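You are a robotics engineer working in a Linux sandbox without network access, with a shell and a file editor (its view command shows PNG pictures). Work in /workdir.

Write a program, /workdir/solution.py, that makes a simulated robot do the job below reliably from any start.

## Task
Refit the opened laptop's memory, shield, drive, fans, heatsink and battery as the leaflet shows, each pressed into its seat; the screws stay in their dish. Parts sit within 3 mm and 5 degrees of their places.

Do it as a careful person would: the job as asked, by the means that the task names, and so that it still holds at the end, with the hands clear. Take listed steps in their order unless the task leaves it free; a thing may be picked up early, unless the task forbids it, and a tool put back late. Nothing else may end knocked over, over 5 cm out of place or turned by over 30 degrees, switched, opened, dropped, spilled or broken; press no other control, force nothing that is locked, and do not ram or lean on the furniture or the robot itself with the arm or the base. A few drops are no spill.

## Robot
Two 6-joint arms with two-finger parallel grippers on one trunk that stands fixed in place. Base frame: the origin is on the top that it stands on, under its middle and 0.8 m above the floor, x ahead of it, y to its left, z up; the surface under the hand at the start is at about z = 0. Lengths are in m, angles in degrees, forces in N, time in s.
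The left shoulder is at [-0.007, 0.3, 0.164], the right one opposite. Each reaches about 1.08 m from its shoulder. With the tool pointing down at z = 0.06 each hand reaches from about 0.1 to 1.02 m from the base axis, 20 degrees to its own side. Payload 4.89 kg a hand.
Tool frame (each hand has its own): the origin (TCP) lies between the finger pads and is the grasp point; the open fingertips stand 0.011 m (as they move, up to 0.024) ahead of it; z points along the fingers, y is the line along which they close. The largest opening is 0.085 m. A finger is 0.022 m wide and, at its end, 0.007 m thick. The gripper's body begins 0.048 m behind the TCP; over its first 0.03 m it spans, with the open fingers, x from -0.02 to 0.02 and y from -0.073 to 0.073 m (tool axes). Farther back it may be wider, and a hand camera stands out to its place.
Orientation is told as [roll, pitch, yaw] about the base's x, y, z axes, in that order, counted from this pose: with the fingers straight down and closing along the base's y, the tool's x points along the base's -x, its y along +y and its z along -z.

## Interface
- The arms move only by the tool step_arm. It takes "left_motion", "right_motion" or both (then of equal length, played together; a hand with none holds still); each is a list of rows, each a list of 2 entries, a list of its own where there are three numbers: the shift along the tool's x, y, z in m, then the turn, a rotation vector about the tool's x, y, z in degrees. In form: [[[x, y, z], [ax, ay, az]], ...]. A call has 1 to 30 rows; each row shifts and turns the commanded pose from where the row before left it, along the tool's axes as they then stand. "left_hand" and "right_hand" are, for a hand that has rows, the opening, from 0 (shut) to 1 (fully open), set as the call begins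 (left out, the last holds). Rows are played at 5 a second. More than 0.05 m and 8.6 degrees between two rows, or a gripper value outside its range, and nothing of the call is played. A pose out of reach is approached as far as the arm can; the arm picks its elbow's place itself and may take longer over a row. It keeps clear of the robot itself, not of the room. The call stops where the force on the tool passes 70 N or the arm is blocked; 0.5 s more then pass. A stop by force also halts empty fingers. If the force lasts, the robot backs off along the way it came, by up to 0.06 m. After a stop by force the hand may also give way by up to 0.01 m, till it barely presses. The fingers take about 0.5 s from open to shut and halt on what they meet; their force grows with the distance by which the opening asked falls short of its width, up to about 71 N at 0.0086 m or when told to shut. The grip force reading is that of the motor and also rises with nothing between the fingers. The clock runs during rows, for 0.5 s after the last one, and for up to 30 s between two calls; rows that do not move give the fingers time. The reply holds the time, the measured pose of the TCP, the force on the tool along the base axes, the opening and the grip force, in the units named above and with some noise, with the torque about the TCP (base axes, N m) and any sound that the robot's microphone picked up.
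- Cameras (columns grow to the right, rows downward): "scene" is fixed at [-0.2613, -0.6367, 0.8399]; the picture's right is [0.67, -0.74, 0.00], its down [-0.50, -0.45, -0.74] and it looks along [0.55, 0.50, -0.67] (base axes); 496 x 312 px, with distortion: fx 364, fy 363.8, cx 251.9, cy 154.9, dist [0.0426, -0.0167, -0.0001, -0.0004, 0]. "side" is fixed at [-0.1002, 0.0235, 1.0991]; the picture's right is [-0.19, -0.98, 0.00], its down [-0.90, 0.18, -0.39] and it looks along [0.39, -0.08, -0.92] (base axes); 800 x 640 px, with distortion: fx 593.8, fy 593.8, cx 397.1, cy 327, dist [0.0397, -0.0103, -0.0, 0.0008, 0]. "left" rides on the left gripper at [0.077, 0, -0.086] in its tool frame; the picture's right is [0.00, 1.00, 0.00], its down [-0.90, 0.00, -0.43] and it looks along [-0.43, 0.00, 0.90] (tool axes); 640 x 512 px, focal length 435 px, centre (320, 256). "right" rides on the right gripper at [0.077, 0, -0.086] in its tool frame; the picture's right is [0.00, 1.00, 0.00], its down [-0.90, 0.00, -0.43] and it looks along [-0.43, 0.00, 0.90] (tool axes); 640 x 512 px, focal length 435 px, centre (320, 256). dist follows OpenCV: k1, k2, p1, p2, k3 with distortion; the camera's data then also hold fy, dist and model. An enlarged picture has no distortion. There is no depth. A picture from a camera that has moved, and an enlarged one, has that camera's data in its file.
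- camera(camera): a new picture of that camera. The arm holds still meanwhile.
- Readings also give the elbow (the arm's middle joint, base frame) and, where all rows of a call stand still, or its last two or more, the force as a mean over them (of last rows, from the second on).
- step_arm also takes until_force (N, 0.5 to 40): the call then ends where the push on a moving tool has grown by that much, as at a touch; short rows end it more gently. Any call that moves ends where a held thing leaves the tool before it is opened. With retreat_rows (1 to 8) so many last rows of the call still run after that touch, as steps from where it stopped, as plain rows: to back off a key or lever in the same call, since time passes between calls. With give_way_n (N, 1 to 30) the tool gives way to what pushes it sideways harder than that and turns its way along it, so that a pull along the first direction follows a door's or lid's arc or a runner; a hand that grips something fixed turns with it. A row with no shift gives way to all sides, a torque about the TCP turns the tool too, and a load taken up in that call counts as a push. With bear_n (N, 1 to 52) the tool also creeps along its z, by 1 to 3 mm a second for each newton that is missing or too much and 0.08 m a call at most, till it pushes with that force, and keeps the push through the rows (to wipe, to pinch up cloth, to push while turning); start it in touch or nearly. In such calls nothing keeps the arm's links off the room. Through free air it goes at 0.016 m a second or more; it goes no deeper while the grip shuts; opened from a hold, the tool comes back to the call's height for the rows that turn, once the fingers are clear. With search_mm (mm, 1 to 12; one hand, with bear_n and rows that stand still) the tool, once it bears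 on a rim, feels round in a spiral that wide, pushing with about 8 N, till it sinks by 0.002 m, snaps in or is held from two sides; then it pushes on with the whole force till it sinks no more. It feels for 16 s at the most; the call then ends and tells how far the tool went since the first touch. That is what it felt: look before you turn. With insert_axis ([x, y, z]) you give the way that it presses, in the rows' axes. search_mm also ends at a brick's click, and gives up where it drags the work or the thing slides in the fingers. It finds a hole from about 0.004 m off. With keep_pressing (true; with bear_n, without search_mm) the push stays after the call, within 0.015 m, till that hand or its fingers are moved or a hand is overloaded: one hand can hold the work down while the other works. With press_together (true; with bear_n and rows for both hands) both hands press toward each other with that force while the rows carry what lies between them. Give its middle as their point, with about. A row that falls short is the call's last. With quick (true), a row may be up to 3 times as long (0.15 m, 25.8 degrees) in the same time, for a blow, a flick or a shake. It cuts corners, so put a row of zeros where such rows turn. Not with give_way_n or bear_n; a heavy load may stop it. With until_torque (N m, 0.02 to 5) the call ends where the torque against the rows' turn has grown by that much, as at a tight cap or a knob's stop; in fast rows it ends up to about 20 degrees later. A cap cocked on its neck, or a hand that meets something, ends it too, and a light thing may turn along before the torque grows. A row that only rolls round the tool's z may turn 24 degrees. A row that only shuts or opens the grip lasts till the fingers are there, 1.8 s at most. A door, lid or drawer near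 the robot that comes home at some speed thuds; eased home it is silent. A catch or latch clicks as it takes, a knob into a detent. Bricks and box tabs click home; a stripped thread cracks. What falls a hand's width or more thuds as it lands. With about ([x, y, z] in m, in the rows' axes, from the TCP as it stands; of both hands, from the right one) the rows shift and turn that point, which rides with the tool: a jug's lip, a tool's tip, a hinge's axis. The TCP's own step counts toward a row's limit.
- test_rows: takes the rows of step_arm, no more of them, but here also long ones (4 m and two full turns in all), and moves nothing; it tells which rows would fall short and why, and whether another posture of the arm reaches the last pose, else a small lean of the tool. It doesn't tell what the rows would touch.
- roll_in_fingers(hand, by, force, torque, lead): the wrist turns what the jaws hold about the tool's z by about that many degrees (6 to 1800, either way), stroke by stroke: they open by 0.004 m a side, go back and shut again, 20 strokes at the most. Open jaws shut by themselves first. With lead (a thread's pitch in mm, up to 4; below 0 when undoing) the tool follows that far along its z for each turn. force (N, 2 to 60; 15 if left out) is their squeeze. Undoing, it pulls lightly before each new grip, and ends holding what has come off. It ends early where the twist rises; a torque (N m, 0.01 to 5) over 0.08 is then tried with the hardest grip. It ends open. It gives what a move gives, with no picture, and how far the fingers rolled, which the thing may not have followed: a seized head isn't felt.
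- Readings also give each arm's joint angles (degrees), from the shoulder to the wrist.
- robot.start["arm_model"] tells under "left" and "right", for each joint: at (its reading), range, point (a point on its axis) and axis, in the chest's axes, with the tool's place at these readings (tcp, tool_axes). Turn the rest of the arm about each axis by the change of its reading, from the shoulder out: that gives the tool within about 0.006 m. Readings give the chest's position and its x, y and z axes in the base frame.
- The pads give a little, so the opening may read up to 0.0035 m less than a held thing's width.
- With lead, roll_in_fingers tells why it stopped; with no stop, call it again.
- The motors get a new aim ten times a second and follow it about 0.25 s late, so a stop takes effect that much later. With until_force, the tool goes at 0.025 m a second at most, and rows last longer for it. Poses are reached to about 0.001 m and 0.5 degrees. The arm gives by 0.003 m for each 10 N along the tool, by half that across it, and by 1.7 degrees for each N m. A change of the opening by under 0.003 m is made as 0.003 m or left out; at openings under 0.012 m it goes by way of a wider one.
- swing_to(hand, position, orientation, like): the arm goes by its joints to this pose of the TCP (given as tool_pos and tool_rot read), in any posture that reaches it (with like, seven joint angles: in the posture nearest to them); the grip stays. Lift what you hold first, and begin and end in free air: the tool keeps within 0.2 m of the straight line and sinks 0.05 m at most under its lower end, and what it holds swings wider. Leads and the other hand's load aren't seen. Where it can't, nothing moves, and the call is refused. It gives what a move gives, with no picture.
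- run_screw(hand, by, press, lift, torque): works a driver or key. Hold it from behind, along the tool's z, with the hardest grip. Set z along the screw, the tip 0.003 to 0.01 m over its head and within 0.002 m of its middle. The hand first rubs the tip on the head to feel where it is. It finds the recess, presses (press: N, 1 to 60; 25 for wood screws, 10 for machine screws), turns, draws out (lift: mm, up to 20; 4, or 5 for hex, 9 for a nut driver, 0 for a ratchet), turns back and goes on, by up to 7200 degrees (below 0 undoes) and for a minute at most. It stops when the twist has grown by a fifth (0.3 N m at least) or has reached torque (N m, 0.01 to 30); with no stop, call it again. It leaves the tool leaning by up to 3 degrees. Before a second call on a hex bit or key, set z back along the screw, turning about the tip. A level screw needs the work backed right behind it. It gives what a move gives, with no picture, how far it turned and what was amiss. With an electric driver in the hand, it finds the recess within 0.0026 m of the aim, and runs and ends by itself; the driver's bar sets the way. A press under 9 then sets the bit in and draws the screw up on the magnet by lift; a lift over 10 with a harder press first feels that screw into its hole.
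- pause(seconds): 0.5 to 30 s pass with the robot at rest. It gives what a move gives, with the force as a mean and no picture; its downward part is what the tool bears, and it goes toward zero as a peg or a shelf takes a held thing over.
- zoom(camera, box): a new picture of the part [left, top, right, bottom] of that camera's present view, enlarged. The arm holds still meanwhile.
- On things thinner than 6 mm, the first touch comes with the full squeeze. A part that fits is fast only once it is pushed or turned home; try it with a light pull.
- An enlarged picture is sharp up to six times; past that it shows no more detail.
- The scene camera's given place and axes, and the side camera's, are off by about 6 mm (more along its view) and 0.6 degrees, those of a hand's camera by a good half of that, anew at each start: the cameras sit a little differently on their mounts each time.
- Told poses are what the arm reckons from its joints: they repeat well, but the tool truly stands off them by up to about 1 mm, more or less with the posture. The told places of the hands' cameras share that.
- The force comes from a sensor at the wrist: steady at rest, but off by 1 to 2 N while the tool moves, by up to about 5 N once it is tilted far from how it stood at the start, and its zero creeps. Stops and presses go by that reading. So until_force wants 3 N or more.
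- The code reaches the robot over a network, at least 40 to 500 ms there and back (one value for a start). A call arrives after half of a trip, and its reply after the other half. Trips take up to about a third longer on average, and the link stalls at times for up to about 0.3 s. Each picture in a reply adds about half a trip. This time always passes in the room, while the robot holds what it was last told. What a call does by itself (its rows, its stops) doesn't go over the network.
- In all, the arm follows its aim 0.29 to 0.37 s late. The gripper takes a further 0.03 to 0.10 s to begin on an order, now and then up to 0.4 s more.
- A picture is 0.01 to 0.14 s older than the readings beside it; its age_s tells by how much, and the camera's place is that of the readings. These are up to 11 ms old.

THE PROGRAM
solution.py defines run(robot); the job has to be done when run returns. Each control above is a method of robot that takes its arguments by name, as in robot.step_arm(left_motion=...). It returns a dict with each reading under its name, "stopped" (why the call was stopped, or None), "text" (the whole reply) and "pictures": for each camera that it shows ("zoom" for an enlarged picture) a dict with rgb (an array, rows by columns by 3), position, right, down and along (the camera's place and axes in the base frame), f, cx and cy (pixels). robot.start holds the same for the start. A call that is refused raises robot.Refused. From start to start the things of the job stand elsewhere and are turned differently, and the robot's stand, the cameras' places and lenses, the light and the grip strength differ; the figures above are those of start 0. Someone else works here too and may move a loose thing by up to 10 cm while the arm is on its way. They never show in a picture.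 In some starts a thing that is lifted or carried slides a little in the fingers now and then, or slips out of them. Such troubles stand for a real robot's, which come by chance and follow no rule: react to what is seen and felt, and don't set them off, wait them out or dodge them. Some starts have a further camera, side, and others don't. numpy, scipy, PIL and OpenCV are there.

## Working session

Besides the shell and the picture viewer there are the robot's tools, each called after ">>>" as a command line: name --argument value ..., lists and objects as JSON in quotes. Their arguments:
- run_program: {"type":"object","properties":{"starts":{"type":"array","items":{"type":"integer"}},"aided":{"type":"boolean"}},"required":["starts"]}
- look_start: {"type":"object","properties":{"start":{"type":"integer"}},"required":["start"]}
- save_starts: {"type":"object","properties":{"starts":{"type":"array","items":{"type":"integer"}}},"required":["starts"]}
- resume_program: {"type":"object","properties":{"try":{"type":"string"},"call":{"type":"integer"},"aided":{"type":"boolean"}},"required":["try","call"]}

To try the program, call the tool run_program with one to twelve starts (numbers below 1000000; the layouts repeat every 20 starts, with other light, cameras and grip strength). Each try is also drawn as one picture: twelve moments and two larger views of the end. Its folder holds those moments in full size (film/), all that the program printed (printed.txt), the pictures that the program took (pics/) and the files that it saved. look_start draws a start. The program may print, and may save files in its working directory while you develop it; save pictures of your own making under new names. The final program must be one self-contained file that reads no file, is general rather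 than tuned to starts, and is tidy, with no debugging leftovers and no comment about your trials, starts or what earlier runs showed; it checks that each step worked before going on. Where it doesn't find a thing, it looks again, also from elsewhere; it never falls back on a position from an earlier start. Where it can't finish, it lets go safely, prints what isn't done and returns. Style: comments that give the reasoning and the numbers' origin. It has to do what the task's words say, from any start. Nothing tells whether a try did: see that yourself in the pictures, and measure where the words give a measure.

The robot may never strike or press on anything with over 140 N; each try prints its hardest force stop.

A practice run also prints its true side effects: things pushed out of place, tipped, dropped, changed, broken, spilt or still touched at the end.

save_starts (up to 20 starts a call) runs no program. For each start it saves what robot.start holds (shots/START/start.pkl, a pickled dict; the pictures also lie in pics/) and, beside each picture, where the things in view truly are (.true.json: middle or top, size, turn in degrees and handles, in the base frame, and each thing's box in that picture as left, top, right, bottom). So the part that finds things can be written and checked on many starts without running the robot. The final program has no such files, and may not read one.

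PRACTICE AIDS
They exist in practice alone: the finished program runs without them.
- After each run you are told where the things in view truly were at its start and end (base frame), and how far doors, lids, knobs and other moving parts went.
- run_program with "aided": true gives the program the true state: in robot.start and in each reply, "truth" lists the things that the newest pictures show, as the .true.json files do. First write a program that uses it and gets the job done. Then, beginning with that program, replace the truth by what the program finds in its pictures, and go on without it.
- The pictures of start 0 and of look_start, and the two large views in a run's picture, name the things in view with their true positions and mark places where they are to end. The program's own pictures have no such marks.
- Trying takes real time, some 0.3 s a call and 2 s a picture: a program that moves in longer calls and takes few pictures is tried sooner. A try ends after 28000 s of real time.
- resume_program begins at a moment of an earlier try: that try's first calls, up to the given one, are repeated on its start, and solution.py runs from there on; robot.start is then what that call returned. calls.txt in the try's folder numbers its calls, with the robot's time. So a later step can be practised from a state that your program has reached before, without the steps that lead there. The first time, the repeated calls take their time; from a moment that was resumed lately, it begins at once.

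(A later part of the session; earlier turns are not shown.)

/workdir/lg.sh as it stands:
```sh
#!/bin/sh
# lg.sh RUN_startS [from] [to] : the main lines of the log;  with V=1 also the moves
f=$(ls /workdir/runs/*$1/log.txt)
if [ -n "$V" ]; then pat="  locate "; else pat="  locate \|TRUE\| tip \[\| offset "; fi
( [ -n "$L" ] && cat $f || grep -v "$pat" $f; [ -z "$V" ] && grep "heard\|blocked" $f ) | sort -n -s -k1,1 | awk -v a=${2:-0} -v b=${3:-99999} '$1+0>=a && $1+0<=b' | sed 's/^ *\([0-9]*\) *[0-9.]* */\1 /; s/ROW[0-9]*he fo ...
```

>>> run_program --starts '[0,1,3,7,9,12,14,18]' --aided true

```text
start 0: the program ran to its end; ended at 1232 s after 558 calls; force stops 0; side effects: none; picture: runs/090_start0/film.png
truly, at the start (base frame, m): memory module middle [0.235, 0.12, 0.016], turned -90.0 degrees; memory shield middle [0.17, 0.12, 0.013], turned -90.0 degrees; teal ssd middle [0.203, 0.025, 0.016], turned 0.0 degrees; brown cooling fan middle [0.191, 0.317, 0.018], turned -90.0 degrees; black cooling fan middle [0.195, 0.227, 0.018], turned -90.0 degrees; heatsink middle [0.342, 0.181, 0.016], turned -90.0 degrees; laptop battery middle [0.474, -0.43, 0.005], turned -90.0 degrees; bit magnetiser middle [0.435, -0.021, 0.01], turned -90.0 degrees; laptop leaflet middle [0.584, -0.058, 0.133], turned -90.0 degrees; laptop parts rest middle [0.265, 0.175, 0.008], turned -90.0 degrees; red screwdriver middle [0.33, -0.062, 0.007], turned 98.0 degrees; drive tester middle [0.59, -0.66, 0.012], turned -90.0 degrees; test button middle [0.584, -0.693, 0.026], slid to -0.0 (shut 0.0, open 0.002); red antenna lead middle [0.362, -0.503, 0.045], turned to 150.0 degrees (shut 0.0, open 150.0); drive tester plug middle [0.728, -0.8, 0.15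], turned -90.0 degrees; right fan wheel middle [0.203, 0.22, 0.018], turned to -0.0 degrees (shut 0.0, open 360.0)
truly, at the end (base frame, m): memory module middle [0.235, 0.12, 0.016], turned -90.0 degrees; memory shield middle [0.17, 0.12, 0.013], turned -90.0 degrees; teal ssd middle [0.203, 0.025, 0.016], turned 0.0 degrees; brown cooling fan middle [0.271, -0.183, 0.011], turned -91.0 degrees; black cooling fan middle [0.275, -0.408, 0.011], turned -89.0 degrees; heatsink middle [0.262, -0.3, 0.013], turned -90.0 degrees; laptop battery middle [0.474, -0.43, 0.005], turned -90.0 degrees; right fan wheel middle [0.283, -0.415, 0.011], turned to -0.1 degrees (shut 0.0, open 360.0); usb board connector latch middle [0.314, -0.38, 0.012], turned to -0.0 degrees (shut 0.0, open 90.0); blue precision screwdriver middle [0.152, -0.287, 0.011], turned 1.0 degrees; sensor connector latch middle [0.315, -0.351, 0.012], turned to -0.0 degrees (shut 0.0, open 90.0); backlight connector latch middle [0.315, -0.34, 0.012], turned to -0.0 degrees (shut 0.0, open 90.0); opened laptop middle [0.298, -0.301, 0.012], turned -90.0 degrees; usb board ribbon cable middle [0.331, -0.381, 0.009], turned to -0.0 degrees (shut 0.0, open 50.0); sensor ribbon cable middle [0.327, -0.35, 0.01], turned to -0.0 degrees (shut 0.0, open 50.0); backlight ribbon cable middle [0.326, -0.34, 0.01], turned to -0.0 degrees (shut 0.0, open 50.0)
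truly, parts that move: test button slides from 0 (shut) to 2 (open) mm: -0 at the start, -0 to -0 on the way, -0 at the end; red antenna lead turns from 0 (shut) to 150 (open) degrees: 150 at the start, 150 to 150 on the way, 150 at the end; right fan wheel turns from 0 (shut) to 360 (open) degrees: -0 at the start, -0.2 to 0.1 on the way, -0.1 at the end; left fan wheel turns from 0 (shut) to 360 (open) degrees: 0 at the start, -0.4 to 0 on the way, -0.4 at the end; usb board ribbon cable turns from 0 (shut) to 50 (open) degrees: -0 at the start, -0 to -0 on the way, -0 at the end; white antenna lead turns from 0 (shut) to 150 (open) degrees: 0 at the start, 0 to 0 on the way, 0 at the end; keyboard connector latch turns from 0 (shut) to 90 (open) degrees: -0 at the start, -0 to -0 on the way, -0 at the end; keyboard ribbon cable turns from 0 (shut) to 50 (open) degrees: -0 at the start, -0 to -0 on the way, 0 at the end
real 1490 s; 2 troubles; sspspspspsps 2 seated

start 1: the program ran to its end; ended at 1351 s after 694 calls; force stops 0; side effects: none; picture: runs/090_start1/film.png
truly, at the start (base frame, m): memory module middle [0.235, 0.12, 0.016], turned -90.0 degrees; memory shield middle [0.17, 0.12, 0.013], turned -90.0 degrees; teal ssd middle [0.203, 0.025, 0.016], turned 0.0 degrees; brown cooling fan middle [0.191, 0.317, 0.018], turned -90.0 degrees; black cooling fan middle [0.195, 0.227, 0.018], turned -90.0 degrees; heatsink middle [0.342, 0.181, 0.016], turned -90.0 degrees; laptop battery middle [0.474, -0.43, 0.005], turned -90.0 degrees; laptop leaflet middle [0.581, -0.005, 0.133], turned -91.0 degrees; bit magnetiser middle [0.435, -0.021, 0.01], turned -90.0 degrees; red screwdriver middle [0.33, -0.062, 0.007], turned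 98.0 degrees; laptop parts rest middle [0.265, 0.175, 0.008], turned -90.0 degrees; touchpad ribbon cable middle [0.338, -0.276, 0.009], turned to -0.0 degrees (shut 0.0, open 50.0); touchpad connector latch middle [0.314, -0.276, 0.012], turned to -0.0 degrees (shut 0.0, open 90.0); keyboard ribbon cable middle [0.338, -0.314, 0.009], turned to -0.0 degrees (shut 0.0, open 50.0); keyboard connector latch middle [0.314, -0.314, 0.012], turned to -0.0 degrees (shut 0.0, open 90.0); audio board ribbon cable middle [0.325, -0.217, 0.01], turned to -0.0 degrees (shut 0.0, open 50.0)
truly, at the end (base frame, m): memory module middle [0.235, 0.12, 0.016], turned -90.0 degrees; memory shield middle [0.17, 0.12, 0.013], turned -90.0 degrees; teal ssd middle [0.203, 0.025, 0.016], turned 0.0 degrees; brown cooling fan middle [0.271, -0.184, 0.011], turned -91.0 degrees; black cooling fan middle [0.274, -0.41, 0.011], turned -90.0 degrees; heatsink middle [0.262, -0.302, 0.012], turned -89.0 degrees; laptop battery middle [0.474, -0.43, 0.005], turned -90.0 degrees; opened laptop middle [0.298, -0.302, 0.012], turned -90.0 degrees; laptop lid middle [0.299, -0.302, 0.003], turned to -0.0 degrees (shut 0.0, open 135.0); touchpad connector latch middle [0.314, -0.278, 0.012], turned to -0.0 degrees (shut 0.0, open 90.0); keyboard connector latch middle [0.314, -0.316, 0.012], turned to -0.0 degrees (shut 0.0, open 90.0); backlight connector latch middle [0.315, -0.341, 0.012], turned to -0.0 degrees (shut 0.0, open 90.0); touchpad ribbon cable middle [0.337, -0.278, 0.009], turned to 0.0 degrees (shut 0.0, open 50.0); keyboard ribbon cable middle [0.338, -0.316, 0.009], turned to -0.0 degrees (shut 0.0, open 50.0); sensor connector latch middle [0.315, -0.352, 0.012], turned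 to -0.0 degrees (shut 0.0, open 90.0); backlight ribbon cable middle [0.326, -0.341, 0.01], turned to -0.0 degrees (shut 0.0, open 50.0)
truly, parts that move: touchpad ribbon cable turns from 0 (shut) to 50 (open) degrees: -0 at the start, -0 to -0 on the way, 0 at the end; touchpad connector latch turns from 0 (shut) to 90 (open) degrees: -0 at the start, -0 to -0 on the way, -0 at the end; keyboard ribbon cable turns from 0 (shut) to 50 (open) degrees: -0 at the start, -0 to -0 on the way, -0 at the end; keyboard connector latch turns from 0 (shut) to 90 (open) degrees: -0 at the start, -0 to -0 on the way, -0 at the end; audio board ribbon cable turns from 0 (shut) to 50 (open) degrees: -0 at the start, -0 to -0 on the way, -0 at the end; right fan wheel turns from 0 (shut) to 360 (open) degrees: -0 at the start, -0 to 0.7 on the way, 0.7 at the end; backlight connector latch turns from 0 (shut) to 90 (open) degrees: -0 at the start, -0 to -0 on the way, -0 at the end; sensor connector latch turns from 0 (shut) to 90 (open) degrees: -0 at the start, -0 to -0 on the way, -0 at the end
real 1664 s; 0 troubles; sspspspspspspspspspss 2 seated

start 3: the program ran to its end; ended at 1293 s after 553 calls; force stops 0; side effects: none; picture: runs/090_start3/film.png
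truly, at the start (base frame, m): memory module middle [0.228, 0.127, 0.016], turned -91.0 degrees; memory shield middle [0.163, 0.129, 0.013], turned -91.0 degrees; teal ssd middle [0.194, 0.033, 0.016], turned -1.0 degrees; brown cooling fan middle [0.189, 0.325, 0.018], turned -91.0 degrees; black cooling fan middle [0.19, 0.235, 0.018], turned -91.0 degrees; heatsink middle [0.337, 0.186, 0.016], turned -91.0 degrees; laptop battery middle [0.474, -0.43, 0.005], turned -90.0 degrees; bit magnetiser middle [0.435, -0.021, 0.01], turned -90.0 degrees; touchpad ribbon cable middle [0.338, -0.276, 0.009], turned to -0.0 degrees (shut 0.0, open 50.0); laptop parts rest middle [0.259, 0.182, 0.008], turned -91.0 degrees; touchpad connector latch middle [0.314, -0.276, 0.012], turned to -0.0 degrees (shut 0.0, open 90.0); keyboard ribbon cable middle [0.338, -0.314, 0.009], turned to -0.0 degrees (shut 0.0, open 50.0); audio board ribbon cable middle [0.325, -0.217, 0.01], turned to -0.0 degrees (shut 0.0, open 50.0); keyboard connector latch middle [0.314, -0.314, 0.012], turned to -0.0 degrees (shut 0.0, open 90.0); audio board connector latch middle [0.314, -0.218, 0.012], turned to -0.0 degrees (shut 0.0, open 90.0); red screwdriver middle [0.33, -0.062, 0.007], turned 98.0 degrees
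truly, at the end (base frame, m): memory module middle [0.228, 0.127, 0.016], turned -91.0 degrees; memory shield middle [0.163, 0.129, 0.013], turned -91.0 degrees; teal ssd middle [0.194, 0.033, 0.016], turned -1.0 degrees; brown cooling fan middle [0.271, -0.182, 0.011], turned -91.0 degrees; black cooling fan middle [0.274, -0.407, 0.011], turned -90.0 degrees; heatsink middle [0.262, -0.3, 0.013], turned -90.0 degrees; laptop battery middle [0.474, -0.43, 0.005], turned -90.0 degrees; right fan wheel middle [0.282, -0.414, 0.011], turned to 0.3 degrees (shut 0.0, open 360.0); blue precision screwdriver middle [0.152, -0.287, 0.011], turned 1.0 degrees; usb board connector latch middle [0.314, -0.379, 0.012], turned to -0.0 degrees (shut 0.0, open 90.0); sensor connector latch middle [0.315, -0.35, 0.012], turned to -0.0 degrees (shut 0.0, open 90.0); backlight connector latch middle [0.315, -0.339, 0.012], turned to -0.0 degrees (shut 0.0, open 90.0); opened laptop middle [0.298, -0.3, 0.012], turned -90.0 degrees; usb board ribbon cable middle [0.331, -0.38, 0.009], turned to -0.0 degrees (shut 0.0, open 50.0); sensor ribbon cable middle [0.327, -0.35, 0.01], turned to -0.0 degrees (shut 0.0, open 50.0); backlight ribbon cable middle [0.326, -0.339, 0.01], turned to -0.0 degrees (shut 0.0, open 50.0)
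truly, parts that move: touchpad ribbon cable turns from 0 (shut) to 50 (open) degrees: -0 at the start, -0 to -0 on the way, 0 at the end; touchpad connector latch turns from 0 (shut) to 90 (open) degrees: -0 at the start, -0 to -0 on the way, -0 at the end; keyboard ribbon cable turns from 0 (shut) to 50 (open) degrees: -0 at the start, -0 to -0 on the way, 0 at the end; audio board ribbon cable turns from 0 (shut) to 50 (open) degrees: -0 at the start, -0 to -0 on the way, 0 at the end; keyboard connector latch turns from 0 (shut) to 90 (open) degrees: -0 at the start, -0 to -0 on the way, -0 at the end; audio board connector latch turns from 0 (shut) to 90 (open) degrees: -0 at the start, -0 to -0 on the way, -0 at the end; right fan wheel turns from 0 (shut) to 360 (open) degrees: -0 at the start, -0.3 to 0.3 on the way, 0.3 at the end; backlight ribbon cable turns from 0 (shut) to 50 (open) degrees: -0 at the start, -0 to -0 on the way, -0 at the end
real 1580 s; 2 troubles; sspspspspspsps 2 seated

start 7: the program ran to its end; ended at 1550 s after 784 calls; force stops 0; side effects: none; picture: runs/090_start7/film.png
truly, at the start (base frame, m): memory module middle [0.235, 0.12, 0.016], turned -90.0 degrees; memory shield middle [0.17, 0.12, 0.013], turned -90.0 degrees; teal ssd middle [0.203, 0.025, 0.016], turned 0.0 degrees; brown cooling fan middle [0.191, 0.317, 0.018], turned -90.0 degrees; black cooling fan middle [0.195, 0.227, 0.018], turned -90.0 degrees; heatsink middle [0.342, 0.181, 0.016], turned -90.0 degrees; laptop battery middle [0.474, -0.43, 0.005], turned -90.0 degrees; laptop leaflet middle [0.585, -0.047, 0.133], turned -89.0 degrees; bit magnetiser middle [0.435, -0.021, 0.01], turned -90.0 degrees; red screwdriver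 middle [0.33, -0.062, 0.007], turned 98.0 degrees; drive tester middle [0.59, -0.66, 0.012], turned -90.0 degrees; laptop parts rest middle [0.265, 0.175, 0.008], turned -90.0 degrees; white antenna lead middle [0.271, -0.104, 0.005], turned to 0.0 degrees (shut 0.0, open 150.0); test button middle [0.584, -0.693, 0.026], slid to -0.0 (shut 0.0, open 0.002); drive tester plug middle [0.728, -0.8, 0.15], turned -90.0 degrees; right fan wheel middle [0.203, 0.22, 0.018], turned to -0.0 degrees (shut 0.0, open 360.0)
truly, at the end (base frame, m): memory module middle [0.235, 0.12, 0.016], turned -90.0 degrees; memory shield middle [0.17, 0.12, 0.013], turned -90.0 degrees; teal ssd middle [0.203, 0.025, 0.016], turned 0.0 degrees; brown cooling fan middle [0.27, -0.184, 0.011], turned -91.0 degrees; black cooling fan middle [0.272, -0.41, 0.011], turned -90.0 degrees; heatsink middle [0.26, -0.302, 0.012], turned -90.0 degrees; laptop battery middle [0.474, -0.43, 0.005], turned -90.0 degrees; opened laptop middle [0.296, -0.302, 0.012], turned -90.0 degrees; laptop lid middle [0.298, -0.302, 0.003], turned to -0.0 degrees (shut 0.0, open 135.0); touchpad connector latch middle [0.313, -0.278, 0.012], turned to -0.0 degrees (shut 0.0, open 90.0); keyboard connector latch middle [0.313, -0.316, 0.012], turned to -0.0 degrees (shut 0.0, open 90.0); backlight connector latch middle [0.313, -0.341, 0.012], turned to -0.0 degrees (shut 0.0, open 90.0); touchpad ribbon cable middle [0.336, -0.279, 0.009], turned to 0.0 degrees (shut 0.0, open 50.0); sensor connector latch middle [0.313, -0.352, 0.012], turned to -0.0 degrees (shut 0.0, open 90.0); keyboard ribbon cable middle [0.336, -0.316, 0.009], turned to -0.0 degrees (shut 0.0, open 50.0); backlight ribbon cable middle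 [0.324, -0.342, 0.01], turned to -0.0 degrees (shut 0.0, open 50.0)
truly, parts that move: white antenna lead turns from 0 (shut) to 150 (open) degrees: 0 at the start, 0 to 0 on the way, 0 at the end; test button slides from 0 (shut) to 2 (open) mm: -0 at the start, -0 to -0 on the way, -0 at the end; right fan wheel turns from 0 (shut) to 360 (open) degrees: -0 at the start, -0.5 to 0.4 on the way, 0.4 at the end; left fan wheel turns from 0 (shut) to 360 (open) degrees: 0 at the start, -0.2 to 0.2 on the way, 0.1 at the end; audio board connector latch turns from 0 (shut) to 90 (open) degrees: -0 at the start, -0 to -0 on the way, -0 at the end; audio board ribbon cable turns from 0 (shut) to 50 (open) degrees: -0 at the start, -0 to -0 on the way, -0 at the end; keyboard connector latch turns from 0 (shut) to 90 (open) degrees: -0 at the start, -0 to -0 on the way, -0 at the end; keyboard ribbon cable turns from 0 (shut) to 50 (open) degrees: -0 at the start, -0 to -0 on the way, -0 at the end
real 1942 s; 0 troubles; sspspspspspspspspspspspss 2 seated

start 9: the program ran to its end; ended at 581 s after 317 calls; force stops 0; side effects: none; picture: runs/090_start9/film.png
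truly, at the start (base frame, m): memory module middle [0.235, 0.12, 0.016], turned -90.0 degrees; memory shield middle [0.17, 0.12, 0.013], turned -90.0 degrees; teal ssd middle [0.203, 0.025, 0.016], turned 0.0 degrees; brown cooling fan middle [0.191, 0.317, 0.018], turned -90.0 degrees; black cooling fan middle [0.195, 0.227, 0.018], turned -90.0 degrees; heatsink middle [0.342, 0.181, 0.016], turned -90.0 degrees; laptop battery middle [0.474, -0.43, 0.005], turned -90.0 degrees; bit magnetiser middle [0.435, -0.021, 0.01], turned -90.0 degrees; laptop leaflet middle [0.581, -0.048, 0.133], turned -92.0 degrees; red screwdriver middle [0.33, -0.062, 0.007], turned 98.0 degrees; touchpad ribbon cable middle [0.338, -0.276, 0.009], turned to -0.0 degrees (shut 0.0, open 50.0); touchpad connector latch middle [0.314, -0.276, 0.012], turned to -0.0 degrees (shut 0.0, open 90.0); audio board ribbon cable middle [0.325, -0.217, 0.01], turned to -0.0 degrees (shut 0.0, open 50.0); audio board connector latch middle [0.314, -0.218, 0.012], turned to -0.0 degrees (shut 0.0, open 90.0); keyboard ribbon cable middle [0.338, -0.314, 0.009], turned to -0.0 degrees (shut 0.0, open 50.0); keyboard connector latch middle [0.314, -0.314, 0.012], turned to -0.0 degrees (shut 0.0, open 90.0)
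truly, at the end (base frame, m): memory module middle [0.235, 0.12, 0.016], turned -90.0 degrees; memory shield middle [0.17, 0.12, 0.013], turned -90.0 degrees; teal ssd middle [0.203, 0.025, 0.016], turned 0.0 degrees; brown cooling fan middle [0.233, -0.197, 0.011], turned -83.0 degrees; black cooling fan middle [0.262, -0.421, 0.011], turned -83.0 degrees; heatsink middle [0.234, -0.314, 0.015], turned -84.0 degrees; laptop battery middle [0.474, -0.43, 0.005], turned -90.0 degrees; right fan wheel middle [0.271, -0.426, 0.011], turned to 0.5 degrees (shut 0.0, open 360.0); usb board connector latch middle [0.298, -0.388, 0.012], turned to -0.0 degrees (shut 0.0, open 90.0); blue precision screwdriver middle [0.134, -0.291, 0.011], turned 7.0 degrees; sensor connector latch middle [0.296, -0.358, 0.012], turned to -0.0 degrees (shut 0.0, open 90.0); opened laptop middle [0.273, -0.311, 0.012], turned -83.0 degrees; backlight connector latch middle [0.295, -0.348, 0.012], turned to -0.0 degrees (shut 0.0, open 90.0); usb board ribbon cable middle [0.315, -0.386, 0.009], turned to -0.0 degrees (shut 0.0, open 50.0); sensor ribbon cable middle [0.308, -0.357, 0.01], turned to -0.0 degrees (shut 0.0, open 50.0); backlight ribbon cable middle [0.306, -0.346, 0.01], turned to -0.0 degrees (shut 0.0, open 50.0)
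truly, parts that move: touchpad ribbon cable turns from 0 (shut) to 50 (open) degrees: -0 at the start, -0 to -0 on the way, 0 at the end; touchpad connector latch turns from 0 (shut) to 90 (open) degrees: -0 at the start, -0 to -0 on the way, -0 at the end; audio board ribbon cable turns from 0 (shut) to 50 (open) degrees: -0 at the start, -0 to -0 on the way, -0 at the end; audio board connector latch turns from 0 (shut) to 90 (open) degrees: -0 at the start, -0 to -0 on the way, -0 at the end; keyboard ribbon cable turns from 0 (shut) to 50 (open) degrees: -0 at the start, -0 to -0 on the way, -0 at the end; keyboard connector latch turns from 0 (shut) to 90 (open) degrees: -0 at the start, -0 to -0 on the way, -0 at the end; backlight connector latch turns from 0 (shut) to 90 (open) degrees: -0 at the start, -0 to -0 on the way, -0 at the end; backlight ribbon cable turns from 0 (shut) to 50 (open) degrees: -0 at the start, -0 to -0 on the way, -0 at the end
real 844 s; 5 troubles; sspspspspsps 2 seated

start 12: the program ran to its end; ended at 1117 s after 579 calls; force stops 0; side effects: none; picture: runs/090_start12/film.png
truly, at the start (base frame, m): memory module middle [0.281, 0.48, 0.016], turned -89.0 degrees; memory shield middle [0.216, 0.479, 0.013], turned -89.0 degrees; teal ssd middle [0.251, 0.385, 0.016], turned 1.0 degrees; brown cooling fan middle [0.233, 0.677, 0.018], turned -89.0 degrees; black cooling fan middle [0.239, 0.586, 0.018], turned -89.0 degrees; heatsink middle [0.387, 0.543, 0.016], turned -89.0 degrees; laptop battery middle [0.524, -0.08, 0.005], turned -90.0 degrees; keyboard connector latch middle [0.365, 0.036, 0.012], turned to -0.0 degrees (shut 0.0, open 90.0); touchpad connector latch middle [0.364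, 0.074, 0.012], turned to -0.0 degrees (shut 0.0, open 90.0); keyboard ribbon cable middle [0.388, 0.036, 0.009], turned to -0.0 degrees (shut 0.0, open 50.0); touchpad ribbon cable middle [0.388, 0.073, 0.009], turned to -0.0 degrees (shut 0.0, open 50.0); backlight ribbon cable middle [0.376, 0.011, 0.01], turned to -0.0 degrees (shut 0.0, open 50.0); sensor ribbon cable middle [0.377, 0.0, 0.01], turned to -0.0 degrees (shut 0.0, open 50.0); opened laptop middle [0.348, 0.05, 0.012], turned -90.0 degrees; usb board connector latch middle [0.364, -0.029, 0.012], turned to -0.0 degrees (shut 0.0, open 90.0); laptop lid middle [0.349, 0.05, 0.003], turned to -0.0 degrees (shut 0.0, open 135.0)
truly, at the end (base frame, m): memory module middle [0.281, 0.48, 0.016], turned -89.0 degrees; memory shield middle [0.216, 0.479, 0.013], turned -89.0 degrees; teal ssd middle [0.251, 0.385, 0.016], turned 1.0 degrees; brown cooling fan middle [0.321, 0.167, 0.011], turned -91.0 degrees; black cooling fan middle [0.325, -0.059, 0.011], turned -89.0 degrees; heatsink middle [0.312, 0.049, 0.012], turned -90.0 degrees; laptop battery middle [0.524, -0.08, 0.005], turned -90.0 degrees; opened laptop middle [0.349, 0.049, 0.012], turned -90.0 degrees; laptop lid middle [0.35, 0.049, 0.003], turned to -0.0 degrees (shut 0.0, open 135.0); touchpad connector latch middle [0.365, 0.073, 0.012], turned to -0.0 degrees (shut 0.0, open 90.0); keyboard connector latch middle [0.365, 0.035, 0.012], turned to -0.0 degrees (shut 0.0, open 90.0); backlight connector latch middle [0.366, 0.01, 0.012], turned to -0.0 degrees (shut 0.0, open 90.0); touchpad ribbon cable middle [0.388, 0.073, 0.009], turned to -0.0 degrees (shut 0.0, open 50.0); keyboard ribbon cable middle [0.388, 0.035, 0.009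], turned to -0.0 degrees (shut 0.0, open 50.0); sensor connector latch middle [0.366, -0.001, 0.012], turned to -0.0 degrees (shut 0.0, open 90.0); backlight ribbon cable middle [0.377, 0.01, 0.01], turned to -0.0 degrees (shut 0.0, open 50.0)
truly, parts that move: keyboard connector latch turns from 0 (shut) to 90 (open) degrees: -0 at the start, -0 to -0 on the way, -0 at the end; touchpad connector latch turns from 0 (shut) to 90 (open) degrees: -0 at the start, -0 to -0 on the way, -0 at the end; keyboard ribbon cable turns from 0 (shut) to 50 (open) degrees: -0 at the start, -0 to -0 on the way, -0 at the end; touchpad ribbon cable turns from 0 (shut) to 50 (open) degrees: -0 at the start, -0 to -0 on the way, -0 at the end; backlight ribbon cable turns from 0 (shut) to 50 (open) degrees: -0 at the start, -0 to -0 on the way, -0 at the end; sensor ribbon cable turns from 0 (shut) to 50 (open) degrees: -0 at the start, -0 to -0 on the way, -0 at the end; usb board connector latch turns from 0 (shut) to 90 (open) degrees: -0 at the start, -0 to -0 on the way, -0 at the end; laptop lid turns from 0 (shut) to 135 (open) degrees: -0 at the start, -0 to -0 on the way, -0 at the end
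real 1617 s; 0 troubles; sspspspspspspspspspspspss 2 seated

start 14: the program ran to its end; ended at 1164 s after 593 calls; force stops 0; side effects: none; picture: runs/090_start14/film.png
truly, at the start (base frame, m): memory module middle [0.282, 0.471, 0.016], turned -89.0 degrees; memory shield middle [0.217, 0.47, 0.013], turned -89.0 degrees; teal ssd middle [0.252, 0.376, 0.016], turned 1.0 degrees; brown cooling fan middle [0.235, 0.668, 0.018], turned -89.0 degrees; black cooling fan middle [0.24, 0.577, 0.018], turned -89.0 degrees; heatsink middle [0.388, 0.534, 0.016], turned -89.0 degrees; laptop battery middle [0.524, -0.08, 0.005], turned -90.0 degrees; touchpad connector latch middle [0.364, 0.074, 0.012], turned to -0.0 degrees (shut 0.0, open 90.0); keyboard connector latch middle [0.364, 0.036, 0.012], turned to -0.0 degrees (shut 0.0, open 90.0); touchpad ribbon cable middle [0.388, 0.074, 0.009], turned to -0.0 degrees (shut 0.0, open 50.0); keyboard ribbon cable middle [0.388, 0.036, 0.009], turned to -0.0 degrees (shut 0.0, open 50.0); backlight connector latch middle [0.365, 0.011, 0.012], turned to -0.0 degrees (shut 0.0, open 90.0); backlight ribbon cable middle [0.376, 0.011, 0.01], turned to -0.0 degrees (shut 0.0, open 50.0); sensor connector latch middle [0.365, 0.0, 0.012], turned to -0.0 degrees (shut 0.0, open 90.0); opened laptop middle [0.348, 0.05, 0.012], turned -90.0 degrees; sensor ribbon cable middle [0.377, 0.0, 0.01], turned to -0.0 degrees (shut 0.0, open 50.0)
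truly, at the end (base frame, m): memory module middle [0.282, 0.471, 0.016], turned -89.0 degrees; memory shield middle [0.217, 0.47, 0.013], turned -89.0 degrees; teal ssd middle [0.252, 0.376, 0.016], turned 1.0 degrees; brown cooling fan middle [0.322, 0.168, 0.011], turned -91.0 degrees; black cooling fan middle [0.326, -0.057, 0.011], turned -89.0 degrees; heatsink middle [0.314, 0.05, 0.012], turned -89.0 degrees; laptop battery middle [0.524, -0.08, 0.005], turned -90.0 degrees; left fan wheel middle [0.334, 0.171, 0.011], turned to 0.1 degrees (shut 0.0, open 360.0); audio board connector latch middle [0.365, 0.132, 0.012], turned to -0.0 degrees (shut 0.0, open 90.0); audio board ribbon cable middle [0.376, 0.134, 0.01], turned to -0.0 degrees (shut 0.0, open 50.0); white antenna lead middle [0.322, 0.247, 0.005], turned to 0.0 degrees (shut 0.0, open 150.0); touchpad connector latch middle [0.366, 0.075, 0.012], turned to -0.0 degrees (shut 0.0, open 90.0); opened laptop middle [0.35, 0.051, 0.012], turned -90.0 degrees; touchpad ribbon cable middle [0.389, 0.074, 0.009], turned to 0.0 degrees (shut 0.0, open 50.0); laptop lid middle [0.351, 0.051, 0.003], turned to -0.0 degrees (shut 0.0, open 135.0); keyboard connector latch middle [0.366, 0.037, 0.012], turned to -0.0 degrees (shut 0.0, open 90.0)
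truly, parts that move: touchpad connector latch turns from 0 (shut) to 90 (open) degrees: -0 at the start, -0 to -0 on the way, -0 at the end; keyboard connector latch turns from 0 (shut) to 90 (open) degrees: -0 at the start, -0 to -0 on the way, -0 at the end; touchpad ribbon cable turns from 0 (shut) to 50 (open) degrees: -0 at the start, -0 to -0 on the way, 0 at the end; keyboard ribbon cable turns from 0 (shut) to 50 (open) degrees: -0 at the start, -0 to -0 on the way, -0 at the end; backlight connector latch turns from 0 (shut) to 90 (open) degrees: -0 at the start, -0 to -0 on the way, -0 at the end; backlight ribbon cable turns from 0 (shut) to 50 (open) degrees: -0 at the start, -0 to -0 on the way, -0 at the end; sensor connector latch turns from 0 (shut) to 90 (open) degrees: -0 at the start, -0 to -0 on the way, -0 at the end; sensor ribbon cable turns from 0 (shut) to 50 (open) degrees: -0 at the start, -0 to -0 on the way, -0 at the end
real 1658 s; 1 troubles; sspspspspspspspspspss 2 seated

start 18: the program ran to its end; ended at 1489 s after 745 calls; force stops 0; side effects: none; picture: runs/090_start18/film.png
truly, at the start (base frame, m): memory module middle [0.227, 0.735, 0.016], turned -92.0 degrees; memory shield middle [0.162, 0.738, 0.013], turned -92.0 degrees; teal ssd middle [0.191, 0.642, 0.016], turned -2.0 degrees; brown cooling fan middle [0.19, 0.934, 0.018], turned -92.0 degrees; black cooling fan middle [0.191, 0.843, 0.018], turned -92.0 degrees; heatsink middle [0.336, 0.792, 0.016], turned -92.0 degrees; laptop battery middle [0.474, 0.17, 0.005], turned -90.0 degrees; red antenna lead middle [0.363, 0.097, 0.045], turned to 150.0 degrees (shut 0.0, open 150.0); tweezers leg middle [0.313, 0.057, 0.004], turned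 to -0.0 degrees (shut 0.0, open 3.0); steel tweezers middle [0.323, 0.063, 0.005], turned -90.0 degrees; nylon spudger middle [0.38, -0.035, 0.003], turned 87.0 degrees; left fan wheel middle [0.202, 0.936, 0.018], turned to 0.0 degrees (shut 0.0, open 360.0); laptop parts rest middle [0.259, 0.789, 0.008], turned -92.0 degrees; right fan wheel middle [0.198, 0.836, 0.018], turned to -0.0 degrees (shut 0.0, open 360.0); usb board ribbon cable middle [0.331, 0.22, 0.009], turned to -0.0 degrees (shut 0.0, open 50.0); usb board connector latch middle [0.314, 0.221, 0.012], turned to -0.0 degrees (shut 0.0, open 90.0)
truly, at the end (base frame, m): memory module middle [0.227, 0.735, 0.016], turned -92.0 degrees; memory shield middle [0.162, 0.738, 0.013], turned -93.0 degrees; teal ssd middle [0.191, 0.642, 0.016], turned -2.0 degrees; brown cooling fan middle [0.271, 0.415, 0.011], turned -91.0 degrees; black cooling fan middle [0.274, 0.19, 0.011], turned -92.0 degrees; heatsink middle [0.261, 0.297, 0.015], turned -90.0 degrees; laptop battery middle [0.474, 0.17, 0.005], turned -90.0 degrees; opened laptop middle [0.298, 0.297, 0.012], turned -90.0 degrees; laptop lid middle [0.299, 0.297, 0.003], turned to -0.0 degrees (shut 0.0, open 135.0); keyboard connector latch middle [0.314, 0.284, 0.012], turned to -0.0 degrees (shut 0.0, open 90.0); touchpad connector latch middle [0.314, 0.321, 0.012], turned to -0.0 degrees (shut 0.0, open 90.0); backlight connector latch middle [0.315, 0.258, 0.012], turned to -0.0 degrees (shut 0.0, open 90.0); sensor connector latch middle [0.315, 0.247, 0.012], turned to -0.0 degrees (shut 0.0, open 90.0); keyboard ribbon cable middle [0.337, 0.283, 0.009], turned to -0.0 degrees (shut 0.0, open 50.0); touchpad ribbon cable middle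 [0.337, 0.321, 0.009], turned to -0.0 degrees (shut 0.0, open 50.0); backlight ribbon cable middle [0.326, 0.258, 0.01], turned to 0.0 degrees (shut 0.0, open 50.0)
truly, parts that move: red antenna lead turns from 0 (shut) to 150 (open) degrees: 150 at the start, 150 to 150 on the way, 150 at the end; tweezers leg turns from 0 (shut) to 3 (open) degrees: -0 at the start, -0 to -0 on the way, -0 at the end; left fan wheel turns from 0 (shut) to 360 (open) degrees: 0 at the start, 0 to 1 on the way, 0.8 at the end; right fan wheel turns from 0 (shut) to 360 (open) degrees: -0 at the start, -1.3 to 0.2 on the way, -1.3 at the end; usb board ribbon cable turns from 0 (shut) to 50 (open) degrees: -0 at the start, -0 to -0 on the way, -0 at the end; usb board connector latch turns from 0 (shut) to 90 (open) degrees: -0 at the start, -0 to -0 on the way, -0 at the end; test button slides from 0 (shut) to 2 (open) mm: -0 at the start, -0 to -0 on the way, -0 at the end; spray pump head slides from 0 (shut) to 6 (open) mm: -0 at the start, -0 to -0 on the way, -0 at the end
real 1970 s; 4 troubles; sspsppsspspspspspspspsps 2 seated
```

```bash
cd /workdir; tail -8 mem.txt; for d in runs/090_start*; do echo $d; grep "CYCLE\|!!!!\|Error" $d/log.txt | sed 's/^ *\([0-9]*\) *[0-9.]* */\1 /; s/CYCLE //; s/\([0-9]\.[0-9]\)[0-9] /\1 /g; s/ | / /g; s/loose /l/' | cut -c1-220; done
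```

```text
  RSS %CPU COMMAND
00:02
Mem:            3984         922        2827          13         470        3062
  RSS %CPU COMMAND
runs/090_start0
245 y-0.3 x0.7 (1.4 -0.7 4.8 -0.1 -0.0 -0.00) R v5.3 t2.6 2.5 2.6 2.7 2.7 2.6 2.4 /2.2 /2.7 L v4.3 t1.7 1.6 /1.3 /1.7 (0.9 -1.3 4.9 -0.3 -0.9 0.51) l1
336 y-0.3 x0.7 (1.4 -0.5 4.9 -0.1 -0.4 -0.24) R v5.4 t2.8 2.7 3.0 2.8 3.1 2.6 2.7 /2.6 /2.7 L v4.8 t1.9 1.7 1.8 1.8 2.1 2.0 1.7 /1.4 /2.0 (-1.5 -0.4 2.9 -0.5 -0.7 -0.80) l1
439 y-0.3 x0.7 (1.0 -0.8 4.8 0.3 1.8 0.22) L v5.2 t2.7 1.9p 2.0 0.9 /0.4 /0.9 R v3.4 t5.8 5.0 5.1 3.1 1.2 /0.0 /1.5 (0.2 -0.1 0.9 0.2 -0.0 -0.13) l1
452 !!!! the fingers find no room beside the heatsink
543 y0.3 x0.0 (0.2 0.1 0.9 0.1 0.2 -0.19) L v1.3 t1.4 0.8 /0.3 /1.0 R v0.4 t1.4 1.1 /-0.2 /1.2 (0.3 0.1 0.8 0.2 -0.3 0.03) l1
556 !!!! the fingers find no room beside the heatsink
runs/090_start1
241 y0.3 x0.7 (1.0 -0.7 4.9 0.3 1.2 0.04) L v5.4 t1.4 1.3 /0.9 /1.1 R v3.6 t3.8 2.9 2.8 2.8 2.6 2.8 2.9 /2.6 /2.8 (0.6 -1.2 4.3 -0.0 1.0 0.46) l1
335 y-0.3 x0.0 (-0.7 -0.2 4.4 -0.4 -0.8 0.48) R v6.0 t3.0 2.8 2.9 3.1 3.1 2.7 2.5 /2.5 /2.6 L v3.4 t2.9 2.7 1.7 1.1 /0.7 /1.1 (-0.8 -0.2 3.9 -0.1 0.8 0.67) l1
420 y0.3 x0.0 (0.0 -0.5 4.0 -0.1 0.8 0.01) R v4.3 t5.8 5.4 5.2 3.2 1.5 /0.8 /1.5 L v3.3 t1.5 1.1 /0.4 /0.6 (0.5 -0.4 3.9 -0.2 0.9 0.11) l1
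507 y-0.3 x0.7 (0.5 -0.8 3.9 -0.2 1.1 0.20) R v4.2 t5.5 5.1s 5.1 5.1 5.3 5.2 5.3 /4.9 /5.2 L v3.1 t1.4 1.3 /0.7 /1.1 (-0.2 -0.0 3.9 -0.1 1.2 0.41) l1
596 y-0.3 x0.7 (0.3 0.0 4.0 -0.1 1.3 0.13) R v4.0 t5.8 4.9 4.9 5.3 5.1 5.2 4.7 /4.5 /4.8 L v3.3 t1.2 1.1 /0.7 /1.3 (-0.4 -0.0 3.9 -0.0 1.2 0.36) l1
694 y-0.3 x0.7 (-0.0 -0.1 4.1 -0.0 1.0 0.17) R v3.9 t5.2 4.8 4.9 5.1 2.1 1.3p /0.9 /1.2s L v3.6 t1.7 1.3 /0.8 /1.6 (-0.0 0.2 1.8 0.3 0.5 -0.06) True l0
runs/090_start12
200 y0.3 x0.0 (-0.0 -0.6 1.9 0.7 -0.2 0.03) L v4.0 t3.6 3.5 3.4 3.2p 2.5s 2.4 2.6 /0.6 /1.9 R v0.0 t1.2 0.8 /-0.3 /1.1 (-0.1 -0.6 1.6 0.4 0.2 -0.01) l1
288 y-0.3 x0.7 (-0.0 -0.3 4.7 -0.2 -1.1 0.54) R v5.7 t2.8 2.5 2.6 3.0 2.8 2.6 2.6 /2.3 /2.8 L v4.4 t1.7 1.2p /1.1 /1.4 (-0.2 -0.5 3.2 -0.3 0.9 1.01) l1
352 y-0.3 x0.7 (0.1 -0.0 1.0 0.3 -0.0 -0.33) L v2.1 t1.2 1.0 /-0.2 /1.1 R v-0.0 t1.1 1.0 /-0.4 /1.0 (0.0 -0.1 1.4 0.5 -0.2 -0.32) l1
431 y-0.3 x0.7 (0.5 -0.4 3.8 -0.1 0.9 0.02) R v4.0 t4.7 4.3 4.5 1.9 0.4 /-0.5 /0.8 L v3.1 t1.6 1.4 /1.0 /1.7 (-0.3 -0.1 1.4 0.5 -0.0 0.29) l1
494 y0.3 x0.7 (0.0 -0.0 1.0 0.3 -0.0 -0.03) L v2.1 t1.5 1.3 /0.1 /1.4 R v-0.0 t1.1 0.8 /-0.5 /1.0 (0.1 -0.1 1.1 0.4 -0.0 -0.03) l1
579 y0.3 x0.7 (0.3 -0.5 1.1 0.3 -0.0 -0.09) L v2.3 t1.6 1.5 /0.1 /1.5 R v0.0 t1.3 1.1 /-0.2 /1.3 (-0.0 0.0 1.1 0.4 -0.0 -0.08) True l0
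runs/090_start14
202 y-0.3 x0.0 (-0.1 0.2 5.1 -0.4 -1.5 0.19) R v6.8 t3.4 3.3 3.2 3.3 3.2 3.2 3.5 /3.3 /3.4 L v4.5 t6.2 6.0 5.6 5.7 6.1 6.2 5.8 /4.7 /5.0 (-0.2 -0.8 3.2 1.0 0.4 0.13) l1
276 y-0.3 x0.7 (-0.5 -0.0 4.6 -0.2 -0.1 0.90) R v5.3 t6.3 6.2 6.2 6.1 6.2 6.3 6.1 /5.9 /6.2 L v4.1 t1.4 1.2 /1.1 /1.3 (-0.5 0.1 3.9 -0.5 0.0 0.89) l1
344 y0.3 x0.7 (0.0 -0.2 1.0 0.2 0.0 -0.28) L v1.6 t1.3 1.2 /0.2 /1.3 R v0.4 t1.2 1.1 /0.5 /1.1 (-0.0 -0.0 0.9 0.2 0.0 -0.20) l1
354 !!!! the fingers find no room beside the heatsink
428 y0.3 x0.7 (0.4 -0.0 1.0 0.1 0.1 -0.25) L v1.5 t1.3 1.2 /0.2 /1.2 R v0.5 t0.9 0.7 /0.4 /0.8 (0.3 -0.0 0.9 0.1 0.1 -0.20) l1
593 y-0.3 x0.0 (0.0 -0.5 1.9 0.6 0.0 -0.01) L v3.7 t2.9 2.7 2.6 2.7 2.7 2.2 2.4 /2.0 /2.4 R v0.2 t0.8 0.6 /-0.2 /1.0 (-0.2 -0.1 2.2 0.6 -0.1 -0.27) True l0
runs/090_start18
37 !!!! brown fan: the brown fan is not between the fingers
137 !!!! black fan: the black fan is not between the fingers
157 !!!! black fan: the black fan is not between the fingers
176 !!!! black fan: the black fan is not between the fingers
300 y-0.3 x0.7 (1.1 -1.3 5.0 -0.3 -0.4 0.33) R v6.2 t5.7 5.6 5.8 5.6 5.4 5.0 3.7 /3.4 /5.3 L v4.0 t1.5 1.5 /1.1 /1.5 (0.7 -1.1 4.3 -0.0 1.0 0.62) l1
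392 y0.3 x0.7 (1.5 0.6 5.4 -0.9 -3.7 -0.26) R v9.3 t3.8 3.8 3.8 3.8 4.0 3.8 3.8 /3.6 /3.9 L v3.9 t1.9 1.9p 1.8p 2.1s 2.0 2.0 1.9 /1.1 /1.7 (0.2 -0.6 1.7 0.2 -0.6 -1.37) l1
491 y0.3 x0.0 (-0.5 0.4 3.7 -0.3 0.2 0.16) R v4.6 t5.8 5.7 5.9 5.9 6.0 5.7 5.9 /5.8 /5.9 L v2.7 t1.6 1.5 /1.3 /1.7 (0.0 0.0 3.5 -0.3 -0.2 0.57) l1
570 y0.3 x0.0 (-0.1 0.1 3.9 -0.2 0.0 -0.20) R v4.6 t6.0 5.9 5.9 5.7 5.8 6.0 5.7 /5.5 /5.8 L v3.2 t1.1 1.0 /0.6 /1.1 (0.3 0.3 3.0 -0.6 0.2 -0.22) l1
644 y0.3 x0.0 (-0.0 0.1 4.3 -0.4 0.7 -0.09) R v5.2 t6.6 6.4 6.6 6.5 6.7 6.6 6.6 /6.4 /6.8 L v2.9 t1.1 1.1 /0.8 /1.1 (0.6 -0.1 4.6 -0.2 0.6 0.23) l1
745 y0.3 x0.7 (0.2 -0.2 3.0 -0.6 -0.7 -0.18) R v4.9 t6.9 6.7 6.8 6.4 6.5 6.5 6.9 /6.5 /7.0 L v1.5 t0.9 0.8 /0.2 /0.8 (0.2 -0.2 2.7 -0.5 -0.8 -0.08) False l1
runs/090_start3
244 y0.3 x0.0 (0.0 -0.5 1.9 0.4 -0.0 -0.18) L v3.4 t3.3 3.1 3.1 2.9 2.2p 2.0 2.1 /1.8 /1.8 R v0.6 t1.1 0.9 /-0.3 /0.8 (0.0 -0.5 2.0 0.5 -0.2 -0.32) l1
336 y0.3 x0.0 (-0.2 0.1 5.2 -0.5 -1.8 0.11) R v7.5 t2.6 2.5 2.7 0.8 /-0.0 /0.8 L v4.2 t6.1 6.0 5.9 3.6 2.8 2.6p 2.6 /1.2 /1.6 (0.3 -0.4 3.3 -0.5 1.0 -0.03) l1
430 y0.3 x0.7 (0.5 -0.1 5.3 -0.1 -0.2 0.35) R v5.8 t2.6 2.5 2.8 2.6 2.7 2.7 2.6 /2.4 /2.6 L v4.9 t1.6 1.5p /1.2 /1.5s (0.5 -0.4 3.3 -0.5 1.1 0.76) l1
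526 y0.3 x0.0 (-0.2 0.0 1.5 0.2 0.2 0.07) L v2.3 t2.3 2.1 1.9 1.1 /0.0 /1.7p R v0.8 t1.5 1.3 /0.6 /1.5 (0.1 0.0 1.0 0.1 0.1 -0.05) l1
538 !!!! the fingers find no room beside the heatsink
551 !!!! the fingers find no room beside the heatsink
runs/090_start7
236 y-0.3 x0.7 (0.1 -0.7 4.5 -0.1 0.1 -0.02) R v4.9 t5.5 5.4 5.0 3.3 1.6 1.3 /0.5 /1.7 L v4.1 t3.3 3.0 3.0 2.9 2.9 2.8 2.5 /0.3 /1.9 (0.0 0.1 1.0 0.2 -0.2 -0.20) l1
360 y-0.3 x0.0 (-0.1 -0.9 4.8 -0.2 -0.7 0.13) R v5.6 t5.5 5.3 3.6 2.3 1.4 /0.5 /1.5 L v4.5 t3.1 2.8 2.9 2.8 2.6 2.7 2.6 /2.2 /2.6 (-0.1 -0.8 1.4 0.3 -0.0 -0.25) l1
462 y-0.3 x0.7 (0.5 -1.1 4.4 -0.1 1.4 0.05) R v4.2 t4.2 3.2p 3.1 2.9 3.2s 3.2 3.1 /3.0 /3.2 L v3.7 t2.5 2.4 2.1 2.4 2.1 1.9 1.9p /1.5 /2.0 (-0.2 -0.9 4.5 -0.1 -0.7 0.07) l1
564 y-0.3 x0.7 (0.0 -0.4 4.7 -0.1 -0.1 0.64) R v5.1 t3.3 3.2 3.4 3.4 3.3 3.4 3.5 /3.3 /3.6 L v4.4 t2.1 2.0p 2.0 2.1 2.1s 2.1 2.0 /1.6 /2.1 (0.1 -0.4 3.0 -0.2 1.3 0.71) l1
673 y-0.3 x0.7 (0.9 -0.2 3.1 -0.7 0.6 -0.09) R v4.9 t6.1 5.6 6.0 5.8 5.7 5.8p 5.8 /5.4 /5.8 L v0.9 t1.0 0.8 /0.3 /1.5 (0.0 0.0 0.6 0.5 -0.1 -0.14) l1
784 y0.3 x0.7 (0.9 -0.5 3.0 -0.6 0.8 -0.05) R v4.7 t6.2 5.9 5.6 5.3 1.8 1.6 /0.9 /2.0 L v0.8 t1.5 1.4 /0.2 /1.7 (-0.0 0.0 1.0 0.2 -0.0 -0.10) True l0
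runs/090_start9
227 y-0.3 x0.7 (0.7 -0.6 5.1 0.2 0.9 -0.05) L v5.6 t2.3 2.1 1.9 1.9 2.0 1.9 1.9 /1.7 /1.4 R v4.1 t6.7 6.6 6.4 6.3 6.6 5.5 1.8 /0.4 /1.8 (0.3 -0.0 1.2 0.1 0.3 -0.30) l1
296 !!!! the left hand fell short
303 !!!! the left hand fell short
307 !!!! the left hand fell short
311 !!!! the left hand fell short
315 !!!! the left hand fell short
```

```bash
cd /workdir && V=1 ./lg.sh 090_start9 227 317 | grep -v "TRUE\|give_way" | cut -c1-150 | head -40; sed -n 288,300p runs/090_start9/calls.txt
```

```text
227 INSPECT heatsink left (0.33 -0.04 1.20 | 0.17 0.34 -0.30)
227 CYCLE y-0.3 x0.7 (0.78 -0.67 5.19 | 0.26 0.98 -0.05) L v5.6 t2.3 2.1 1.9 1.9 2.0 1.9 1.9 /1.7 /1.4 R v4.1 t6.7 6.6 6.4 6.3 6.6 5.5 1.8 /0.4 /1.8 (
231 INSPECT heatsink left (0.28 -0.09 1.14 | 0.21 0.07 -0.25)
231 >> pick heatsink grip 0 at (-37.62 -1.49 15.24 | 0.21 0.07 0.05)
235 left dn tip [ 217.36 -387.07 18.48] [0.1, -0.3, 90.6] F [0.8, -0.6, 0.6] w 0.0231 0.0 
238 left dn tip [ 217.28 -387.19 12.38] [0.3, 0.2, 90.6] F [0.5, 1.0, 2.7] w 0.0231 0.3 
239 left {'left_hand': 0.118} tip [ 217.12 -387.37 12.34] [0.2, 0.4, 90.7] F [0.5, 1.3, 3.8] w 0.0159 37.1 ['heard: pop']
242 >> place heatsink
245 offset heatsink (2.07 2.06 38.89 | 0.10 -0.23 -1.05) held (86.85 -48.35 -20.22 | 0.20 -0.18 -92.22) True
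246 left {} tip [ 211.15 -390.96 49.17] [0.2, 2.5, 92.0] F [4.5, 2.9, -0.9] w 0.0165 38.1 ['heard: snap']
247 left dn tip [ 211.01 -392.5 38.16] [0.3, 2.6, 92.0] F [3.3, 0.5, 0.0] w 0.0159 37.6 
249 left {} tip [ 210.58 -391.16 36.78] [0.2, 3.2, 92.7] F [3.5, -4.9, 0.3] w 0.0165 37.3 ['heard: pop']
251 offset heatsink (-1.70 4.37 23.85 | -2.54 -0.14 -0.66) held (86.65 -47.72 -20.19 | -0.11 -0.01 -91.81) True
257 offset heatsink (-2.89 1.46 24.44 | -2.66 -0.13 -0.84) held (85.85 -47.32 -20.15 | -0.52 0.16 -91.62) True
258 left {} tip [ 206.35 -396.74 37.16] [0.5, 2.2, 94.0] F [5.2, 1.9, -0.9] w 0.0165 38.2 ['heard: snap']
259 left dn tip [ 205.9 -397.44 30.46] [0.4, 2.2, 94.1] F [4.3, 1.3, 0.2] w 0.0165 37.5 
262 left {} tip [ 206.18 -396.68 28.67] [0.7, 2.5, 94.3] F [4.4, -4.2, -1.1] w 0.0165 37.9 ['heard: pop']
264 offset heatsink (-2.88 2.38 17.20 | -2.29 -0.05 -0.79) held (85.06 -47.98 -20.16 | -0.73 0.01 -91.99) True
266 left {} tip [ 205.16 -398.58 29.57] [0.5, 1.8, 95.3] F [4.6, 2.1, -0.3] w 0.0168 39.1 ['heard: snap']
270 offset heatsink (-3.12 1.50 16.81 | -2.19 -0.01 -1.13) held (84.77 -48.69 -20.28 | -0.68 -0.42 -92.53) True
273 left dn tip [ 201.88 -401.19 31.38] [1.1, 2.7, 97.0] F [4.2, -1.1, -0.2] w 0.0168 39.6 
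278 offset heatsink (-2.19 1.67 16.91 | -2.19 0.05 -0.79) held (85.79 -47.82 -20.37 | -0.83 -0.54 -91.80) True
279 left {} tip [ 201.07 -402.27 34.37] [1.0, 2.2, 95.7] F [4.0, 3.5, -2.1] w 0.0165 37.8 ['heard: pop']
281 left dn tip [ 200. -404.18 30.87] [1.2, 2.2, 96.5] F [4.6, 2.7, 0.0] w 0.0165 37.4 ['heard: snap']
286 offset heatsink (-2.78 1.62 16.74 | -2.42 -0.25 -1.11) held (85.73 -48.08 -20.43 | -0.64 -0.75 -91.87) True
287 left {} tip [ 199.69 -405.51 34.68] [1.6, 2.4, 99.0] F [4.3, 1.2, -1.6] w 0.0168 40.3 ['heard: pop']
289 left dn tip [ 199.28 -405.83 30.78] [1.6, 2.2, 99.1] F [4.3, 0.4, -0.7] w 0.0168 41.5 
294 offset heatsink (-2.63 1.53 16.08 | -2.12 0.24 -1.02) held (85.48 -48.01 -20.43 | -0.56 -0.68 -92.01) True
296 !!!! the left hand fell short
299 left dn tip [ 199.22 -406.26 23.37] [1.0, 2.4, 97.9] F [4.0, 2.7, -0.1] w 0.0165 37.7 ['heard: snap']
300 left {'left_hand': 0.229} tip [ 199.39 -406.49 22.95] [1.1, 2.7, 97.8] F [0.7, 0.0, -0.7] w 0.0192 0.1 
303 !!!! the left hand fell short
304 left {'left_hand': 0.261} tip [ 198.48 -406.31 28.49] [1.7, 2.9, 98.9] F [1.1, 0.0, -0.3] w 0.0225 0.0 
307 !!!! the left hand fell short
308 left {'left_hand': 0.3} tip [ 198.59 -406.3 30.44] [1.7, 2.9, 98.9] F [0.7, -0.6, -0.4] w 0.0252 0.0 
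311 !!!! the left hand fell short
312 left {'left_hand': 0.332} tip [ 198.59 -406.29 30.66] [1.7, 2.9, 98.9] F [0.8, -0.7, -0.6] w 0.0285 0.1 
315 !!!! the left hand fell short
316 left {'left_hand': 0.371} tip [ 198.6 -406.28 30.88] [1.7, 2.9, 98.9] F [0.6, -0.4, -0.4] w 0.0312 0.1 
288 544.7 s step_arm
289 545.9 s step_arm
290 547.1 s step_arm
291 548.3 s step_arm
292 549.5 s step_arm
293 550.7 s step_arm
294 550.8 s camera
295 552.8 s step_arm
296 553.8 s step_arm
297 554.8 s step_arm
298 555.8 s step_arm
299 559.8 s step_arm
300 561.8 s step_arm
```

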